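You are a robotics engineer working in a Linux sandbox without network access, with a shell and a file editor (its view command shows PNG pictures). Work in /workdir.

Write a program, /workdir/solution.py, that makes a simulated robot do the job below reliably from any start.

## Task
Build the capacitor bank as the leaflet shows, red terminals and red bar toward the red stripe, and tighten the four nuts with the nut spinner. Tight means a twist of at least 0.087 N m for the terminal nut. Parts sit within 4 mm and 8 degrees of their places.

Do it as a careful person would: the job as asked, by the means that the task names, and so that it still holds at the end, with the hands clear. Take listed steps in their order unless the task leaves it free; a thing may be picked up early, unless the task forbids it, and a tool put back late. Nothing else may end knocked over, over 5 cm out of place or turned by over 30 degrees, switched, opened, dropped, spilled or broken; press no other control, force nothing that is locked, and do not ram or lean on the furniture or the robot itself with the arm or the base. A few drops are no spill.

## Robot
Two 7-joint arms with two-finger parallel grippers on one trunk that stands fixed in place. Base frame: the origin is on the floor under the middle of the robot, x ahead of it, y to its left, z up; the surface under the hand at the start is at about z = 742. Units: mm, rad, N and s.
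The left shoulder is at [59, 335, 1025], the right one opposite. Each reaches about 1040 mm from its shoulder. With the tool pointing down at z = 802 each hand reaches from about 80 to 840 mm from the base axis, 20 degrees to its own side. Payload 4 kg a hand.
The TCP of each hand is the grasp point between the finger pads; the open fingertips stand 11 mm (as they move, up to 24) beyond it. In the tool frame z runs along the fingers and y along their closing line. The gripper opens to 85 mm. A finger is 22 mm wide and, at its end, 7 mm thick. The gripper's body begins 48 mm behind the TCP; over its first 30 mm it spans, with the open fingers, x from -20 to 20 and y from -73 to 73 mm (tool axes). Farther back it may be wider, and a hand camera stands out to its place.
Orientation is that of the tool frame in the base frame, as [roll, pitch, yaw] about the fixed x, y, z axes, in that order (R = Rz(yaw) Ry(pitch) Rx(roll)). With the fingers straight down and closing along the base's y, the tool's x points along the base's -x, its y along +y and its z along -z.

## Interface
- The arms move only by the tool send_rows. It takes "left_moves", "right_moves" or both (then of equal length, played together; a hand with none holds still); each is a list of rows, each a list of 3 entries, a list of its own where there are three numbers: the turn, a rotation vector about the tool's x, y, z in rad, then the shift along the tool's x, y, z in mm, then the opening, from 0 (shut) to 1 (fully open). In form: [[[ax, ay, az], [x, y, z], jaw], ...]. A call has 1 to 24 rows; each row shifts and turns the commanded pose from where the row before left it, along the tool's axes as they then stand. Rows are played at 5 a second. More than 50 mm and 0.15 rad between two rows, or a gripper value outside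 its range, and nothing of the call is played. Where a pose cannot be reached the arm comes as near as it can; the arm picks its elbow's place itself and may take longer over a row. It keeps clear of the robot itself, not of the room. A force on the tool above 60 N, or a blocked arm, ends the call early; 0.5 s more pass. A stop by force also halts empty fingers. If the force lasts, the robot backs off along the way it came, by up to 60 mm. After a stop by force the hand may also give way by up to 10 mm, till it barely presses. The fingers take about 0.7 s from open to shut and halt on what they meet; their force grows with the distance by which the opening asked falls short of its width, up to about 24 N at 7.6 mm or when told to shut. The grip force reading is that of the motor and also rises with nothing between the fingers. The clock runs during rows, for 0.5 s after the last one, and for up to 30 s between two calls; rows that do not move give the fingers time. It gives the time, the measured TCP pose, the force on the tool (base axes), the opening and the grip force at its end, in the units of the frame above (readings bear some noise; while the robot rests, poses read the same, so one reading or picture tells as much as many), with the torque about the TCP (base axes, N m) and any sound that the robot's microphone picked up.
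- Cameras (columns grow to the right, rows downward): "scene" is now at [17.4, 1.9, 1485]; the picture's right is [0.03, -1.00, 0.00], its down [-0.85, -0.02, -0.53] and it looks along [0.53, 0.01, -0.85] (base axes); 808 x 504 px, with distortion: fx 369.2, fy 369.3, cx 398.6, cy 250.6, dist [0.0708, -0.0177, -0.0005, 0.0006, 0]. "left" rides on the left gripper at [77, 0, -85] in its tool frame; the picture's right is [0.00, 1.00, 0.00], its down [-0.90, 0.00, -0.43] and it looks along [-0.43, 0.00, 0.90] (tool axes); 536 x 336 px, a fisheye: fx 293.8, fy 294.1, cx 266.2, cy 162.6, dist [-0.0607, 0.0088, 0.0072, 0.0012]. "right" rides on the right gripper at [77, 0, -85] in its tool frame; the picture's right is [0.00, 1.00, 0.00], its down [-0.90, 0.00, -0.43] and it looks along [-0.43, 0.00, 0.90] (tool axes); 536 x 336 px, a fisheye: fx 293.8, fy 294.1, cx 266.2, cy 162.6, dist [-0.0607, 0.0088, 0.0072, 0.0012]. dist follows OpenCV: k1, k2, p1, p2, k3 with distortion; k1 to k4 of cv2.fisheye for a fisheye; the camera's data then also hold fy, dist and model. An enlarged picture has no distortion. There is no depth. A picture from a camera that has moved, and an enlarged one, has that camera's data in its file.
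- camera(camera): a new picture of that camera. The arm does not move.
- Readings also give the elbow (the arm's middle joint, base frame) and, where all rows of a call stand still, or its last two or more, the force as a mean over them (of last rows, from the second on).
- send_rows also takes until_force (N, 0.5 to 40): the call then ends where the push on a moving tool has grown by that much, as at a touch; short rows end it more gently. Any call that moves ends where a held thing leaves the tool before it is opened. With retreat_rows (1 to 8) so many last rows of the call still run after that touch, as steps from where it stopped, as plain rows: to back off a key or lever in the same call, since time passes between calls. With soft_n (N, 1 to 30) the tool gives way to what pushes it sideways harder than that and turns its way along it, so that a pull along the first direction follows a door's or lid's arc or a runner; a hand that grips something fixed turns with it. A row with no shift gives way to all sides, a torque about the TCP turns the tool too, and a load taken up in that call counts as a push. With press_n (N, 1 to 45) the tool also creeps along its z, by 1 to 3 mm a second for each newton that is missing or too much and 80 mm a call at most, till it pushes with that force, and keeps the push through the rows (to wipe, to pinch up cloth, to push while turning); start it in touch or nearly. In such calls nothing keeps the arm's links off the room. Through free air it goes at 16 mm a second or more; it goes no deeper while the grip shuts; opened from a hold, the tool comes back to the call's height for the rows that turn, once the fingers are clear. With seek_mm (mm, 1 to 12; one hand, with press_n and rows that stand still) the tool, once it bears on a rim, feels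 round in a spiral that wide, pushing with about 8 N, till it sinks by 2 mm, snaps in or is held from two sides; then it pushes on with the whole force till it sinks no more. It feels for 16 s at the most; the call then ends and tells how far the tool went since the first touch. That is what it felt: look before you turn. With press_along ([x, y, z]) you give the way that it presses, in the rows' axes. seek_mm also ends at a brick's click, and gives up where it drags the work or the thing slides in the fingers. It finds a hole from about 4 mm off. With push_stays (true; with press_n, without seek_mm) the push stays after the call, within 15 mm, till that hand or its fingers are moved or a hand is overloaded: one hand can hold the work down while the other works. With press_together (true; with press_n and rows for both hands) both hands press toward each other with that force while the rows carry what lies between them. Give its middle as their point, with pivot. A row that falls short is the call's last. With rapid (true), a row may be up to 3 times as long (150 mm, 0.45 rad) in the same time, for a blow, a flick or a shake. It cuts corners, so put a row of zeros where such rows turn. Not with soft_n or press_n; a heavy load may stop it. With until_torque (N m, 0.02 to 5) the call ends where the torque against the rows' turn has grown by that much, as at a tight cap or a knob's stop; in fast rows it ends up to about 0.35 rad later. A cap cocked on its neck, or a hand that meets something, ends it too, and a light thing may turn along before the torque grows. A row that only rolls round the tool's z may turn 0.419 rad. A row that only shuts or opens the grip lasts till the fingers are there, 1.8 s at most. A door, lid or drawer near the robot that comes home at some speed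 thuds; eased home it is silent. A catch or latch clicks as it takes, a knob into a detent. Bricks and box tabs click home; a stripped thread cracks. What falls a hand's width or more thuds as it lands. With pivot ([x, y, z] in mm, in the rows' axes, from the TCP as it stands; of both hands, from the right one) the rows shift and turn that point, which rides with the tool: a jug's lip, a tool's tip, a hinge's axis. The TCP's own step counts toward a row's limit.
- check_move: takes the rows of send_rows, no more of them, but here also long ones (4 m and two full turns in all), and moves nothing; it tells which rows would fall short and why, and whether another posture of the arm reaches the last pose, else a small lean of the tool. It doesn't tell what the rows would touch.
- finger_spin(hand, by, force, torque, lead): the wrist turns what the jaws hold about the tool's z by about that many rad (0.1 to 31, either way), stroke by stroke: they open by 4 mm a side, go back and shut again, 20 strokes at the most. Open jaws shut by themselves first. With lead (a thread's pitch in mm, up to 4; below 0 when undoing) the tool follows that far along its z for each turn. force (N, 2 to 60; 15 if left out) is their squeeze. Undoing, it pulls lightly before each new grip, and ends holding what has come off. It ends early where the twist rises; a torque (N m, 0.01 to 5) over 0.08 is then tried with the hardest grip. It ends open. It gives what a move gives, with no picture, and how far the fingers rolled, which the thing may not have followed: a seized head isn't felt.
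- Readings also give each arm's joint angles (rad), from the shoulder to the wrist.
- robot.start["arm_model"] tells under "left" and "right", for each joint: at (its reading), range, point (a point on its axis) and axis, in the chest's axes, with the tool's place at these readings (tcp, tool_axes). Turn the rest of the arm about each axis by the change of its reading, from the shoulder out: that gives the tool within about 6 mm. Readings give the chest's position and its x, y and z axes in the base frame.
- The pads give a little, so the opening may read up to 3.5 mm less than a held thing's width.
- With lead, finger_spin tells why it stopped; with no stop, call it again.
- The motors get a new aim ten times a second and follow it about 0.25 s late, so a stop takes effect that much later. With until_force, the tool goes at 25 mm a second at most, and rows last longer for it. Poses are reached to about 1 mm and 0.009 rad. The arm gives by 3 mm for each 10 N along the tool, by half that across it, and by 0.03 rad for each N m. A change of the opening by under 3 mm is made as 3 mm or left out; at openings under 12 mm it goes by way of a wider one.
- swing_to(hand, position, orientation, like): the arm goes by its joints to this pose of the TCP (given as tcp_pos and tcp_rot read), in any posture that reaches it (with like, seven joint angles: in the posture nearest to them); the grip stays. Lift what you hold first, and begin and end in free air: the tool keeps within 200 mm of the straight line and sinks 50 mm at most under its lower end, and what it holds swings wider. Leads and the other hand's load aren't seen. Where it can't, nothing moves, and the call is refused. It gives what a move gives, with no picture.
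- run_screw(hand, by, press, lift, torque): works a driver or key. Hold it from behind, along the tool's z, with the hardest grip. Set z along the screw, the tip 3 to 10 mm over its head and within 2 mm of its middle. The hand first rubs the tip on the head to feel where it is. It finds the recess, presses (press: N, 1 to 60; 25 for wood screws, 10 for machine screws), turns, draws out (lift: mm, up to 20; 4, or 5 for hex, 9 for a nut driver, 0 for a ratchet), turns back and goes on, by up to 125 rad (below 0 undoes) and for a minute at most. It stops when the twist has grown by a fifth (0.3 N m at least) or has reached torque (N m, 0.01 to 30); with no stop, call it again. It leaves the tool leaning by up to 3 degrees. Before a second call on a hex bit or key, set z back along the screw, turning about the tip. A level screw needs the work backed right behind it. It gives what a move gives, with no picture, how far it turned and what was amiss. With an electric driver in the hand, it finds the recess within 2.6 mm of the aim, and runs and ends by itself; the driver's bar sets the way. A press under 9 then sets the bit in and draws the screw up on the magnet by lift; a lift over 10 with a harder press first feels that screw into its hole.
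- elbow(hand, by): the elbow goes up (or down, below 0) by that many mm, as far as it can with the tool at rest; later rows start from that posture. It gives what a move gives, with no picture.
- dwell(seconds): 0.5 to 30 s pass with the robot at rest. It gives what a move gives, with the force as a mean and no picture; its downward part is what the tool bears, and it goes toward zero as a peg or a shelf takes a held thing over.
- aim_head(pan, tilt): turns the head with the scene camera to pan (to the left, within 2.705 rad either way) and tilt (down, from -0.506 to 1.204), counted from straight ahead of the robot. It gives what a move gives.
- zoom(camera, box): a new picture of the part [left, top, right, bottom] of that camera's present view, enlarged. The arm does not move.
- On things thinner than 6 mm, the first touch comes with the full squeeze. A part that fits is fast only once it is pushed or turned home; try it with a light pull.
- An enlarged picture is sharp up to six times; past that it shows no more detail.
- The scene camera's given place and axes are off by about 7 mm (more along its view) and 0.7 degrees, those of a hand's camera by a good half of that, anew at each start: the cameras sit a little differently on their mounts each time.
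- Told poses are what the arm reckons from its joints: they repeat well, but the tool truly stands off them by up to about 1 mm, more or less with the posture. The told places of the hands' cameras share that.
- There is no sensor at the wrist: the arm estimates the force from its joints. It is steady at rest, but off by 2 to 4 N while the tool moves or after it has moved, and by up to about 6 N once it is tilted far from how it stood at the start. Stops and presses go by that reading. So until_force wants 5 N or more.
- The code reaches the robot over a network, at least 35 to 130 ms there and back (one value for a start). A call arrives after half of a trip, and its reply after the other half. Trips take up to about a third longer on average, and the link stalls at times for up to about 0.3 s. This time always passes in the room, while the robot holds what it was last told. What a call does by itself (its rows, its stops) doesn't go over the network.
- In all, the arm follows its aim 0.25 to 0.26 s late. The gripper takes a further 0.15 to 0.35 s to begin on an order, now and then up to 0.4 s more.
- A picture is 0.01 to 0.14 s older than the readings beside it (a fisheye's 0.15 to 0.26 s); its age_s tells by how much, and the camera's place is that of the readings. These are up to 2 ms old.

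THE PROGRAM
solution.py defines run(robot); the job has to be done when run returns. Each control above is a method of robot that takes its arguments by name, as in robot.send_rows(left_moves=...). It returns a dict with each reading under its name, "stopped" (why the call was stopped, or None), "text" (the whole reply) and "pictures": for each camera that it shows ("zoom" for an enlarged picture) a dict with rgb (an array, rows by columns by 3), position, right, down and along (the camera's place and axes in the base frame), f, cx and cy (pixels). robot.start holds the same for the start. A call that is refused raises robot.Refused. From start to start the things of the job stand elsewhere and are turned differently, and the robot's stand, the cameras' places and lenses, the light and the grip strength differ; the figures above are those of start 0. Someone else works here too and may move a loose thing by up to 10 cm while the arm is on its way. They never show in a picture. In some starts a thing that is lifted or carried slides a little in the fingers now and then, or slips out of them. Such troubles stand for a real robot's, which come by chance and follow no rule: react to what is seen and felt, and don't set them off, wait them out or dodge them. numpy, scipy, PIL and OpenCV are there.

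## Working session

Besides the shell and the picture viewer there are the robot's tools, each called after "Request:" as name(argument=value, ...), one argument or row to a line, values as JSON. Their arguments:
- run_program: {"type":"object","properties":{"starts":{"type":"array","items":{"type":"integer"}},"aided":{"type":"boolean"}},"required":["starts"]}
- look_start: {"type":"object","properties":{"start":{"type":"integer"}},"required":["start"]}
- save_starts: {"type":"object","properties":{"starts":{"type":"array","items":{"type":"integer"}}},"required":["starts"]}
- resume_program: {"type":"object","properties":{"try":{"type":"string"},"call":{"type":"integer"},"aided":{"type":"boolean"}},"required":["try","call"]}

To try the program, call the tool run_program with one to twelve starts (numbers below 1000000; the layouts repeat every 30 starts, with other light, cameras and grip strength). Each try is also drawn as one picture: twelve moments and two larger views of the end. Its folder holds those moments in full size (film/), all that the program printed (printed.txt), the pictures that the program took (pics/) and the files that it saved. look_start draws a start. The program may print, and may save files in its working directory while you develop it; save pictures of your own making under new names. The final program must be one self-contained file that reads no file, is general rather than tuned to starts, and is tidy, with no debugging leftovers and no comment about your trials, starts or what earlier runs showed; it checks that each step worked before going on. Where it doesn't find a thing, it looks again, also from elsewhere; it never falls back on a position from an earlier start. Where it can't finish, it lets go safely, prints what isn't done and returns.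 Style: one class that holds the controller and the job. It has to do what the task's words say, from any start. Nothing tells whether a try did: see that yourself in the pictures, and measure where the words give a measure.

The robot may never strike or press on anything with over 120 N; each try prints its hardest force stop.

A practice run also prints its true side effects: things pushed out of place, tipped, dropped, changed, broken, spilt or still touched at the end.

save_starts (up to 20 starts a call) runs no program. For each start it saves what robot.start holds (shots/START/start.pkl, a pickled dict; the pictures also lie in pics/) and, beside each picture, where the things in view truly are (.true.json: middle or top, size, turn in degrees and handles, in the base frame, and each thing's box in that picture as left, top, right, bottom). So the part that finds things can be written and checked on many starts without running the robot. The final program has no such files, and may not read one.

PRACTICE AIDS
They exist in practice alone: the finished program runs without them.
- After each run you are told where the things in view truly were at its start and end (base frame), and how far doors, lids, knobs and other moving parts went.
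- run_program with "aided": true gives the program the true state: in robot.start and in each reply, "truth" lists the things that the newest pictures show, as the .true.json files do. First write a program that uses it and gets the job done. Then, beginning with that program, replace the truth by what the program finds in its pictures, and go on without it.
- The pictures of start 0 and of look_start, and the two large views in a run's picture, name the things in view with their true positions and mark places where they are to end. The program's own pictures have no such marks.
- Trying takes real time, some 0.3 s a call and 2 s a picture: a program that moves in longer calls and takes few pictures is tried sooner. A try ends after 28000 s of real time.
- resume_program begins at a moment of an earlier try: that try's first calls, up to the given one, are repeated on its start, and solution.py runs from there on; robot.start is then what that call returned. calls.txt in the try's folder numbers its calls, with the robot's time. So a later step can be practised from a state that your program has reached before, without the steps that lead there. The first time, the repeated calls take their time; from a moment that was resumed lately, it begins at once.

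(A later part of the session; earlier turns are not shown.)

```bash
cd /workdir; sed -n 760,1080p src/main.py
```

```text
            if attempt or name not in self.things:
                self.survey()
            if name in self.things:
                position = self.things[name][:3, 3]
                seeker = hand or self.nearer_hand(position)
                if self.sight(seeker, name, position):
                    return seeker
        for position in SWEEP:
            seeker = self.nearer_hand(position)
            if self.sight(seeker, name, position):
                return seeker
        raise RuntimeError(f"the {name} is nowhere to be seen")

    def find_nut(self, hand):
        """Locates a loose nut: on the holder, else on the mat."""
        seeker = self.find("holder", hand)
        holder = self.things["holder"]
        for x in PEGS:
            self.things["nut"] = holder @ flat(x, 0, PEG_TOP)
            if self.inspect(seeker, "nut", 1.0):
                return seeker
        raise RuntimeError("a nut is nowhere to be seen")

    # Handling things

    def room(self, tool, opening, *but):
        """How much room the gripper has to the things around it in that pose."""
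        points = place(tool, solid_points([solid for solid in gripper_solids(opening) if not solid[6]]))
        return min([100] + [clearance(points, *obstacle).min() for obstacle in self.obstacles(*but)])

    def ease(self, hand, tool, opening, *but):
        """How well the hand can work in that pose: below zero it cannot, and one is as good as it gets."""
        distance = self.bearing(hand, tool[:3, 3])[0]
        return min(1, (self.reach(tool[2, 3] + 30) - distance) / 40, (distance - 215) / 40,
                   (2.95 - abs(self.roll(hand, tool))) / 0.4, self.room(tool, opening, *but) / 15)

    def plan(self, name, seats, hands):
        """The best way of taking a thing to one of these seats: how good it is, the hand, the grasp and the seat's index."""
        kind = kind_of(name)
        _, width, opening, yaws = GRIPS[kind]
        options = []
        for hand in hands:
            for rank, yaw in enumerate(yaws):
                grasp = grasp_on(kind, yaw)
                taking = self.things[name] @ grasp
                ease_of_taking = self.ease(hand, taking, opening, name, "holder" if kind == "nut" else name)
                for index, seat in enumerate(seats):
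                    ease = min(ease_of_taking, self.ease(hand, seat @ grasp, width, name, *self.mounted))
                    turning = abs(self.roll(hand, taking) - self.roll(hand, seat @ grasp))
                    merit = min(ease, 0.6) + 0.2 * (hand == "left") - 0.03 * rank * (kind != "nut") - 0.02 * turning
                    options.append((merit if ease > 0 else ease - 1, ease, hand, grasp, index))
        return max(options, key=lambda option: option[0])[1:]

    def free_places(self, name):
        """Poses on the bare mat, within reach of both hands, where the thing can be laid down."""
        kind = kind_of(name)
        mat = colour_maps(self.overview["rgb"])["mat"]
        outline = solid_points(SOLIDS[kind]) * (1, 1, 0)
        places = []
        for position in grid(np.arange(300, 601, 25), np.arange(-200, 201, 25), [TABLE]):
            if max(self.bearing(hand, position)[0] for hand in HANDS) < self.reach(CRUISE) - 20:
                for yaw in np.radians([0, 45, -45, 90]):
                    pose = flat(*position, yaw)
                    points = place(pose, outline)
                    room = min(clearance(points, *obstacle).min() for obstacle in self.obstacles(name))
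                    bare = cv2.remap(mat, project(self.overview, points)[None].astype(np.float32), None, cv2.INTER_LINEAR)
                    places.append((min(room, 70) * bare.mean() ** 4, pose @ lying(kind)))
        return [pose for _, pose in sorted(places, key=lambda entry: -entry[0])[:8]]

    def pick(self, hand, name, grasp):
        """Takes a thing that has just been found; tells whether it is in the hand."""
        kind = kind_of(name)
        (_, _, depth), width, opening, _ = GRIPS[kind]
        over = top_of(kind) - depth + 8
        self.opening[hand] = opening
        self.travel(hand, self.things[name] @ grasp)
        self.move(hand, lifted(self.things[name] @ grasp, over + 20))
        if not self.inspect(hand, name):
            return False
        goal = self.things[name] @ grasp
        self.settle(hand, lifted(goal, over), 0.6)
        if self.lower(hand, goal) < 1.5:
            self.settle(hand, goal, 0.6)
            if width - 4.5 < self.grip(hand, 0) < width + 2:
                self.held[hand] = name, inv(grasp)
                self.move(hand, lifted(self.tool(hand), over + 10), 15)
                return self.check_hold(hand)
            self.grip(hand, opening)
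        self.move(hand, lifted(self.tool(hand), over + 10))
        return False

    def holds(self, hand):
        """Whether the fingers still have the thing between them; if not, it counts as loose again."""
        if hand in self.held and self.readings[hand + "_width"] < 0.5 * GRIPS[kind_of(self.held[hand][0])][1]:
            self.things.pop(self.held.pop(hand)[0], None)
        return hand in self.held

    def check_hold(self, hand):
        """Measures how the held thing sits in the fingers; tells whether it is still there."""
        if not self.holds(hand):
            return False
        name, hold = self.held[hand]
        kind, tool = kind_of(name), self.tool(hand)
        view = self.look(hand, middle_of(kind, tool @ hold), radius_of(kind) + 12)
        pads = tool @ frame((0, 0, 15))
        spread = (1.0, 0.7, 1.0, 0.005, 0.01, 0.02)
        pose, agreement, _ = self.fit([view], kind, tool @ hold, spread, (2.5, 1.5, 1, 0.7), axes=pads)
        if agreement < 0.75:
            for slide, tilt in [(slide, tilt) for slide in (0, 4, 8, 13) for tilt in (0, 0.12, -0.12)]:
                guess = pads @ frame((0, 0, slide), (0, tilt, 0)) @ inv(pads) @ tool @ hold
                slid = self.fit([view], kind, guess, (2, 1, 3, 0.01, 0.06, 0.03), axes=pads)
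                if slid[1] > agreement + 0.08:
                    pose, agreement, _ = slid
        if agreement > 0.5:
            self.held[hand] = name, inv(tool) @ pose
        return self.holds(hand)

    def let_go(self, hand, opening, rise=40):
        name, hold = self.held.pop(hand)
        self.things[name] = self.tool(hand) @ hold
        self.grip(hand, opening)
        self.move(hand, lifted(self.tool(hand), rise), 15)

    def put_down(self, hand, pose):
        """Lays the held thing on the mat in that pose."""
        self.travel(hand, pose @ inv(self.held[hand][1]))
        self.move(hand, lifted(pose @ inv(self.held[hand][1]), 30))
        if self.check_hold(hand):
            name, hold = self.held[hand]
            self.move(hand, lifted(pose @ inv(hold), 8), 15)
            self.lower(hand, lifted(pose @ inv(hold), -3), 6)
            self.let_go(hand, GRIPS[kind_of(name)][2])

    def fetch(self, name, seats, hands=HANDS):
        """Gets a thing into one of these hands, by way of the mat's middle if only the other hand reaches it.

        Returns the hand and the index of the seat that suits it.
        """
        for _ in range(8):
            seeker = self.find(name)
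            ease, hand, grasp, index = self.plan(name, seats, hands)
            places = self.free_places(name) if ease <= 0 else []
            if places:
                _, hand, grasp, index = self.plan(name, places, HANDS)
            if hand != seeker:
                self.find(name, hand)
            if self.pick(hand, name, grasp):
                if not places:
                    return hand, index
                self.put_down(hand, places[index])
        raise RuntimeError(f"the {name} could not be picked up")

    # Building the bank

    def supports(self, name):
        """The things that a part is set on."""
        kind = kind_of(name)
        return {"capacitor": ["plate"], "barrier": list(CAPACITORS)}.get(kind, ["barrier"])

    def seats(self, name):
        """The poses in which a part sits rightly in the bank."""
        plate = self.things["plate"]
        if name in CAPACITORS:
            return [plate @ flat(RINGS[CAPACITORS.index(name)], 0, PLATE_TOP)]
        height = plate[2, 3] + PLATE_TOP
        if name == "barrier":
            first, second = (self.things[capacitor][:2, 3] for capacitor in CAPACITORS)
            yaw = np.arctan2(*(second - first)[::-1])
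            return [flat(*(first + second) / 2, height + CAN_TOP, yaw + turn) for turn in (0, np.pi)]
        barrier = self.things["barrier"]
        yaw = yaw_of(barrier) + np.pi * (np.cos(yaw_of(barrier) - yaw_of(plate)) < 0) + np.pi * BARS.index(name)
        return [flat(*barrier[:2, 3], height + COLLAR_TOP, yaw) @ flat(0, ROWS[0], 0)]

    def aim(self, hand, goal, names):
        """Measures the named things of the bank from over goal, a little aside so that what is held does not hide them."""
        stations = [goal @ frame(shift) for shift in ((-80, 0, 0), (-50, 70, 0), (-50, -70, 0), (0, 80, 0), (0, -80, 0))]
        missing = list(names)
        for station in sorted(stations, key=lambda pose: self.bearing(hand, pose[:3, 3])[0] > self.reach(CRUISE)):
            self.travel(hand, station)
            missing = [name for name in missing if not self.inspect(hand, name)]
            if not missing:
                return
        raise RuntimeError(f"the {missing[0]} is not seen in its place")

    def insert(self, hand, seat):
        """Lowers the held part into its seat; tells whether it got there."""
        entry = SEATING[kind_of(self.held[hand][0])][0]
        self.travel(hand, seat @ inv(self.held[hand][1]))
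        for _ in range(3):
            self.move(hand, lifted(seat @ inv(self.held[hand][1]), entry + 18), 25)
            if not self.check_hold(hand):
                return False
            goal = seat @ inv(self.held[hand][1])
            self.settle(hand, lifted(goal, entry + 2.5), 0.5)
            if self.lower(hand, lifted(goal, -3)) > 5.5:
                self.play(hand, [self.tool(hand)] * 3, press_n=8, seek_mm=3)
            if self.holds(hand) and self.tool(hand)[2, 3] - goal[2, 3] < 2.5:
                return True
            if not self.holds(hand):
                return False
        return False

    def install(self, name):
        """Takes a part from the mat and sets it into the bank."""
        kind = kind_of(name)
        for _ in range(4):
            hand, index = self.fetch(name, self.seats(name))
            self.aim(hand, self.seats(name)[index] @ inv(self.held[hand][1]), self.supports(name))
            seat = self.seats(name)[index]
            if self.insert(hand, seat):
                self.let_go(hand, SEATING[kind][1])
                self.things[name] = seat
                self.mounted.append(name)
                if self.inspect(hand, name):
                    return
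                self.mounted.remove(name)
            self.lay_aside(hand)
        raise RuntimeError(f"the {name} would not go into its place")

    def lay_aside(self, hand):
        """Lays what the hand may still hold on a free part of the mat."""
        if self.holds(hand):
            name, hold = self.held[hand]
            opening = GRIPS[kind_of(name)][2]
            self.put_down(hand, max(self.free_places(name), key=lambda pose: self.ease(hand, pose @ inv(hold), opening, name)))

    def start_nut(self, number):
        """Takes a nut, sets it on its stud and gives it its first turn with the fingers."""
        stud, nut = "stud " + number, "nut " + number
        barrier, plate = self.things["barrier"], self.things["plate"]
        self.things[stud] = flat(*barrier[:2, 3], plate[2, 3], yaw_of(plate)) @ flat(*STUDS[number], PLATE_TOP + STUD_TOP)
        for _ in range(4):
            hand, _ = self.fetch("nut", [self.things[stud] @ flat(0, 0, 0, yaw) for yaw in (0, np.pi)])
            grasp = inv(self.held[hand][1])
            wound = self.above(hand, self.things[stud][:3, 3], self.things[stud][2, 3] + grasp[2, 3], 2.6)
            self.aim(hand, wound, [stud])
            self.travel(hand, wound)
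            self.move(hand, lifted(wound, 25))
            if not self.check_hold(hand):
                continue
            hold = self.held[hand][1]
            wound[:3, 3] = self.things[stud][:3, 3] - wound[:3, :3] @ hold[:3, 3]
            self.settle(hand, lifted(wound, 3), 0.5)
            self.lower(hand, lifted(wound, -4), 5)
            axis = frame(hold[:3, 3])
            wound[2, 3] = self.tool(hand)[2, 3]
            self.play(hand, [wound] * 3, press_n=5)
            wound[2, 3] = self.tool(hand)[2, 3]
            self.play(hand, [wound @ axis @ flat(0, 0, 0, turn) @ inv(axis) for turn in np.linspace(0, 5.2, 23)[1:]], press_n=5)
            print("   sank", wound[2, 3] - self.tool(hand)[2, 3], "nut z", (self.tool(hand) @ hold)[2, 3] - self.things[stud][2, 3], self.readings[hand + "_elbow"], self.readings[hand + "_joint angles"])
            self.let_go(hand, SEATING["nut"][1], 30)
            self.things[nut] = flat(*self.things[stud][:2, 3], self.things[stud][2, 3] - 1, yaw_of(self.things.pop("nut")))
            if self.inspect(hand, nut, 1.0):
                self.mounted.append(nut)
                return
            del self.things[nut]
        raise RuntimeError("a nut would not start on its stud")

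    # The nut spinner

    def handover_pose(self, server):
        """The serving hand's pose while the spinner, socket down, changes hands."""
        return downward(*HANDOVER, SIDE[server] * np.radians(100)) @ frame(turn=(0, -np.pi / 2, 0))

    def raise_server(self, server, back):
        """Turns the serving hand level, that many mm behind the place of the handover."""
        pose = self.handover_pose(server) @ frame((0, 0, -back))
        self.use(server)
        self.travel(server, pose @ frame(turn=(0, np.pi / 2, 0)))
        self.move(server, pose)

    def lower_server(self, server):
        """Turns the serving hand down again."""
        self.move(server, self.tool(server) @ frame(turn=(0, np.pi / 2, 0)))

    def take_spinner(self, driver):
        """Has the other hand pick the spinner up and hold it upright, and takes its handle from behind."""
        server = other_hand(driver)
        self.fetch("spinner", [self.handover_pose(server) @ frame(turn=(0, np.pi / 2, 0)) @ inv(grasp_on("spinner", 0))], [server])
        self.raise_server(server, 0)
        self.check_hold(server)
        spinner = self.tool(server) @ self.held[server][1]
        grasp = min((DRIVING_GRASP @ flat(0, 0, 0, turn) for turn in (0, np.pi)),
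                    key=lambda option: abs(self.roll(driver, spinner @ option)))
        self.opening[driver] = 60
        views = []
        for turn in (-SIDE[driver] * np.pi / 2, 0):
            station = spinner @ grasp @ flat(0, 0, -75, turn) @ frame((45, 0, 0))
            self.travel(driver, station)
            views.append(self.look(driver, middle_of("spinner", spinner), 90))
        spinner, agreement, _ = self.fit(views, "spinner", spinner, (2, 2, 2, 0, 0.02, 0.02))
        self.move(driver, spinner @ grasp @ frame((0, 0, -75)))
        self.lower(driver, spinner @ grasp)
        self.settle(driver, spinner @ grasp, 0.6)
        self.grip(driver, 0)
        self.held[driver] = self.held.pop(server)[0], inv(grasp)
        self.grip(server, 50)
        self.move(server, self.tool(server) @ frame((0, 0, -60)), 20)
        self.park(driver)
        self.lower_server(server)
        self.park(server)

    def tighten(self, hand, number):
        nut = "nut " + number
        self.check_hold(hand)
        tip = self.held[hand][1] @ frame((SPINNER_TIP, 0, 0))
        top = self.things[nut][:3, 3] + (0, 0, NUT_HEIGHT)
        goal = self.above(hand, top, top[2] + tip[2, 3], 0)
        goal[:3, 3] = top - goal[:3, :3] @ tip[:3, 3]
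        self.travel(hand, lifted(goal, 45))
        self.move(hand, lifted(goal, 25))
        self.inspect(hand, nut, 1.0)
        self.check_hold(hand)
        tip = self.held[hand][1] @ frame((SPINNER_TIP, 0, 0))
        goal[:3, 3] = self.things[nut][:3, 3] + (0, 0, NUT_HEIGHT) - goal[:3, :3] @ tip[:3, 3]
        self.settle(hand, lifted(goal, 5), 0.5)
        return goal
```

```bash
cd /workdir; cat mk.sh pr.sh dev/hook.py; for f in x3 x4 x5; do echo "--- $f"; cat dev/$f.py; done; ls runs; nproc
```

```text
#!/bin/bash
cd /workdir; cat src/main.py dev/hook.py dev/$1.py > solution.py; rm -rf dev/tickets; mkdir dev/tickets; python3 -m py_compile solution.py && date
#!/bin/bash
# compact log
awk '/ fit /{c[$1 $3]++; if(c[$1 $3]>1) next} /=> \[\]$/{next} {print}' /workdir/runs/$1*/printed.txt | sed -E "s/\('inal nut', \[5[0-9.]+, [0-9.]+, 760.0\], -79.0\), //g; s/the force on the tool changed by as much as was asked; the commanded pose now lies on the row's line, as far along as the tool got/FORCE/" | cut -c1-${2:-230}


import pickle,time,traceback,os,glob,sys
np.set_printoptions(precision=2,suppress=True,linewidth=220)
class Spy:
    def __init__(s,r,n=0): s._r=r;s.start=r.start;s.Refused=r.Refused;s.n=n;s.t=0
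    def __getattr__(s,k):
        f=getattr(s._r,k)
        def g(**a):
            r=f(**a);s.last=r;s.n+=1;s.t=r.get('t',s.t)
            if not QUIET and (r.get('stopped') or k in('finger_spin','run_screw') or any(x in a for x in('seek_mm',))):
                print(f'   [{s.n}] {k}',{x:y for x,y in a.items() if 'moves' not in x},'=>',[l for l in r['text'].split('\n') if not l.startswith(('left','right','t:','chest','head'))])
            return r
        return g
def P6(T): return '(%.1f %.1f %.1f | %.1f %.1f %.1f)'%(*T[:3,3],*np.degrees(Rotation.from_matrix(T[:3,:3]).as_euler('xyz')))
def overlay(v,kind,pose,blockers=(),sc=2):
    P,px,n,c=Builder.find_edges(v,kind,pose,0.7,list(blockers)+v.get('gripper',[]))
    im=cv2.resize(np.clip(v['rgb'][...,::-1]*100,0,255).astype(np.uint8),None,fx=sc,fy=sc,interpolation=cv2.INTER_CUBIC)
    u=project(v,place(pose,P));m=abs(((u-px)*n).sum(1))
    for a,cc,mm in zip(u,c,m): cv2.circle(im,tuple(int(x) for x in np.round((a+.5)*sc-.5)),2,(0,255,0) if cc>.3 and mm<.45 else (255,0,255),-1)
    return cv2.resize(im,None,fx=1/sc,fy=1/sc,interpolation=cv2.INTER_AREA)
def slim(v): return {k:(x.astype(np.float16) if k=='rgb' else x) for k,x in v.items() if k not in('maps','smooth')}
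_fit=Builder.fit
def fit(self,views,kind,guess,spread,spans=(4,2,1,.7),blockers=(),camera_spread=(0,)*6,axes=None):
    r=_fit(self,views,kind,guess,spread,spans,blockers,camera_spread,axes);n=self.robot.n
    who=sys._getframe(1).f_code.co_name
    print(f'   [{n}] fit {kind} q={r[1]:.2f} {P6(r[0])} d={P6(inv(guess)@r[0])}'+(f' mount {P6(r[2])}' if any(camera_spread) else ''))
    tag=f'f{n:04d}_{kind.replace(" ","")}'
    while os.path.exists(tag+'.jpg'): tag+='b'
    v=dict(views[-1],camera=views[-1]['camera']@r[2])
    cv2.imwrite(tag+'.jpg',overlay(v,kind,r[0],blockers))
    if SAVEFITS: pickle.dump(([slim(v) for v in views],kind,guess,spread,spans,blockers,camera_spread,r,axes),open(tag+'.pkl','wb'))
    return r
Builder.fit=fit
def trace(name):
    f=getattr(Builder,name)
    def g(self,*a,**k):
        d=lambda x:P6(x) if isinstance(x,np.ndarray) and x.shape==(4,4) else '%.2f'%x if isinstance(x,float) else '['+', '.join(map(d,x))+']' if isinstance(x,(tuple,list)) else str(x)
        r=f(self,*a,**k);h=a[0] if a and isinstance(a[0],str) and a[0] in HANDS else None
        if name=='plan': a=a[:1]
        print(f'[{self.robot.n} t{self.robot.t:.0f}] {name}',*[d(x) for x in a if not isinstance(x,dict)],'->',d(r),*(['F',self.readings[h+'_force'],'w',self.readings[h+'_width']] if h and name in('lower','grip') else []))
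        return r
    setattr(Builder,name,g)
for _n in('survey','sight','calibrate','plan','pick','lower','grip','check_hold','let_go','insert','install','start_nut','put_down','take_spinner','tighten'):
    if hasattr(Builder,_n): trace(_n)
SAVEFITS=True;QUIET=False
def mark(b,tag=''):
    b.call('dwell',seconds=.5)
    d={k:v for k,v in b.__dict__.items() if k not in('robot','readings')}
    if d.get('overview'): d['overview']=slim(d['overview'])
    pickle.dump(d,open(f'state{b.robot.n}.pkl','wb'));print(f'=== MARK {tag} call {b.robot.n} t {b.robot.t}')
def begin(robot,resume=None):
    if robot.start['t']<1: return Builder(Spy(robot))
    run_,n=resume
    b=Builder.__new__(Builder);b.__dict__.update(pickle.load(open(glob.glob(f'/workdir/runs/{run_}*/state{n}.pkl')[0],'rb')))
    if b.overview: b.overview['rgb']=b.overview['rgb'].astype(np.float32)
    b.robot=Spy(robot,n);b.readings=robot.start;return b
def snap(b,cam,tag,point=None,radius=60):
    v=b.look(cam,point,radius) if cam in HANDS else b.zoom('scene',point)
    cv2.imwrite(f's{b.robot.n:04d}_{tag}.png',np.clip(v['rgb'][...,::-1]*100,0,255).astype(np.uint8));pickle.dump(slim(v),open(f's{b.robot.n:04d}_{tag}.pkl','wb'));return v
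def scenebox(b,P,w=70):
    u=project(b.overview,P);L=b.lens['scene'];c=(u-b.overview['centre'])/b.overview['f'];c=c*(1+.07*(c@c))*L['f']+[L['cx'],L['cy']]
    return [c[0]-w,c[1]-w*.62,c[0]+w,c[1]+w*.62]
def st(b,h,tag,ref=np.eye(4)):
    r=b.readings;print(f'[{b.robot.n} t{b.robot.t:.0f}] {tag}',P6(inv(ref)@b.tool(h)),'F',r[h+'_force'],'T',r[h+'_wrist_torque'],'w',r[h+'_width'],'q',r[h+'_joint angles'])
def truth(b,word='nut'):
    t=b.robot.last.get('truth') if hasattr(b.robot,'last') else None
    if isinstance(t,dict): t=t.get('things',t)
    if t: print('      truth',[(x['name'][-8:],x.get('centre'),x.get('yaw')) for x in t if any(w in x['name'] for w in word.split('|'))])
def ticket():
    for i in range(99):
        try: os.close(os.open(f'/workdir/dev/tickets/{i}',os.O_CREAT|os.O_EXCL));return i
        except FileExistsError: pass
def tr(b):
    t=b.readings.get('truth') or [];t=t.get('things',t) if isinstance(t,dict) else t
    sh={'capacitor clamp plate':'P','brown stud capacitor':'C','cream insulating barrier':'B','red bus bar':'r','blue bus bar':'b','terminal nut':'n','nut spinner':'s'}
    return ' '.join('%s(%d,%d,%d|%d)'%(sh[x['name']],*x['centre'],x.get('yaw',0)) for x in t if x['name'] in sh and (x['name']!='terminal nut' or x['centre'][2]>800))
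def said(b): return [l[:60] for l in b.readings['text'].split('\n') if not l.startswith(('left','right','t:','chest','head'))]
--- x3
def run(robot):
    b=begin(robot,('009',250));R=lambda *a:Rotation.from_euler('xyz',a,degrees=True).as_rotvec()
    b.correction={'left':frame((-1.55,3.73,4.49),R(.22,.23,.23)),'right':frame((-1,2.85,5.3),R(-.05,-.26,.07))};b.level={'left':741.9,'right':740.9}
    try:
        print({k:P6(v) for k,v in b.things.items()},b.mounted)
        for n in '12': b.start_nut(n)
        mark(b,'nuts')
        h='left';b.take_spinner(h);mark(b,'spinner')
        for n in '12':
            goal=b.tighten(h,n);st(b,h,'over',goal);snap(b,h,'over',b.things['nut '+n][:3,3],30)
            for i in range(3):
                r=b.call('run_screw',hand=h,by=70,press=10,lift=9,torque=.15 if n=='1' else .12);st(b,h,'screwed',goal);print(r['text'] if i==0 and n=='1' else '',[k for k in r]);snap(b,h,'screwed',b.things['nut '+n][:3,3],30)
                if r['stopped']: break
            b.move(h,lifted(b.tool(h),25),8);snap(b,h,'out',b.things['nut '+n][:3,3],30)
    except Exception: traceback.print_exc(file=sys.stdout)
--- x4
def tipst(b,h,tag,top):
    r=b.readings;T=b.tool(h);tip=(T@b.held[h][1]@frame((SPINNER_TIP,0,0)))[:3,3]
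    t=r.get('truth') or [];t=t.get('things',t) if isinstance(t,dict) else t
    n=[(x['centre'],x['yaw']) for x in t if x['name']=='terminal nut' and norm(np.array(x['centre'][:2])-top[:2])<9]+[(x['yaw']) for x in t if 'plate' in x['name']]
    print(f'[{b.robot.n} t{b.robot.t:.0f}] {tag} tip',tip-top,'roll %.2f'%b.roll(h,T),'F',r[h+'_force'],'T',r[h+'_wrist_torque'],'q7',r[h+'_joint angles'][6],n,[l for l in r['text'].split('\n') if not l.startswith(('left','right','t:','chest','head'))])
def run(robot):
    b=begin(robot,('012',371));h='left'
    try:
      for nut,tq in(('nut 1',.25),('nut 2',.15)):
        top=b.things[nut][:3,3]+(0,0,NUT_HEIGHT)
        tip=b.held[h][1]@frame((SPINNER_TIP,0,0)) if nut=='nut 2' else frame((.8,-.3,194.2))
        goal=b.above(h,top,top[2]+tip[2,3],2.6);goal[:3,3]=top-goal[:3,:3]@tip[:3,3]
        b.travel(h,lifted(goal,45));b.move(h,lifted(goal,25));b.inspect(h,nut,1.);snap(b,h,'socket',top+(0,0,30),20);b.check_hold(h)
        top=b.things[nut][:3,3]+(0,0,NUT_HEIGHT);tip=b.held[h][1]@frame((SPINNER_TIP,0,0));goal[:3,3]=top-goal[:3,:3]@tip[:3,3];ax=frame(tip[:3,3]);print('tip',tip[:3,3])
        at=lambda a,z:lifted(goal,z)@ax@flat(0,0,0,a)@inv(ax)
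        S=np.radians(300);done=False
        for k in range(13):
            b.move(h,at(0,2.5));tipst(b,h,f'--- {k} over',top)
            b.lower(h,at(0,-11),5);tipst(b,h,'down',top)
            n=1 if k<6 else 3
            for a0 in np.arange(n)*S/n:
                z=b.tool(h)[2,3]-goal[2,3]
                stop=b.play(h,[at(a0+a,z) for a in np.linspace(0,S/n,22)[1:]],press_n=4,until_torque=tq);tipst(b,h,'turned',top)
                if stop: break
            if stop:
                b.call('dwell',seconds=1);tipst(b,h,'dwell',top)
                a=wrap(yaw_of(goal)-yaw_of(b.tool(h))-2.6)+2.6;z=b.tool(h)[2,3]-goal[2,3]
                if k>=6:
                    for i in range(1,9 if nut=='nut 1' else 4):
                        b.play(h,[at(a+.04*i,z)]);tipst(b,h,'more %.2f'%(.04*i),top)
                    done=True
            a=wrap(yaw_of(goal)-yaw_of(b.tool(h))-2.6)+2.6;z=b.tool(h)[2,3]-goal[2,3]
            b.play(h,[at(a-.05,z),at(a-.05,z+4),at(a-.05,z+8),at(a-.05,3.5),at(a-.05,3.5)]);tipst(b,h,'out',top)
            if done: break
            b.play(h,[at(x,3.5) for x in np.linspace(a-.05,0,15)[1:]])
        b.move(h,lifted(b.tool(h),25)@frame((30,0,0)));snap(b,h,'end',top,20);truth(b,'nut|plate')
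    except Exception: traceback.print_exc(file=sys.stdout)
--- x5
QUIET=True
def run(robot):
    b=begin(robot,('012',371));h='left';P=(4,15,25)[ticket()%3];out=open('log.txt','w')
    try:
        T=b.tool(h);ax=frame((-.14,.16,194.37));T0=downward(0,0,0,yaw_of(T));T0[:3,3]=(425.7,83.2,place(T,ax[:3,3])[2])-T0[:3,:3]@ax[:3,3]
        at=lambda a:lifted(T0,b.tool(h)[2,3]-T0[2,3])@ax@flat(0,0,0,a)@inv(ax)
        print('press',P,file=out)
        for a in np.r_[0,0,.1,.2,.3,.4,np.arange(.5,1.9,.05)]:
            b.play(h,[at(a)]*2,press_n=P);r=b.readings
            print('%.2f'%a,'F',r[h+'_force'],'T',r[h+'_wrist_torque'],'tip',(place(b.tool(h),ax[:3,3])-(425.7,83.2,836)).round(1),tr(b),said(b) or '',file=out)
        b.play(h,[at(a-.1)]*2,press_n=3);b.move(h,lifted(b.tool(h),25),5);print(tr(b),file=out)
    except Exception: traceback.print_exc(file=sys.stdout)
001_start0
003_start1
004_start1
005_start1
006_start1
007_start30
008_start33
008_start35
008_start41
008_start42
009_start43
010_start43
011_start43
012_start43
013_start43
014_start43
015_start43
016_start43
2
```

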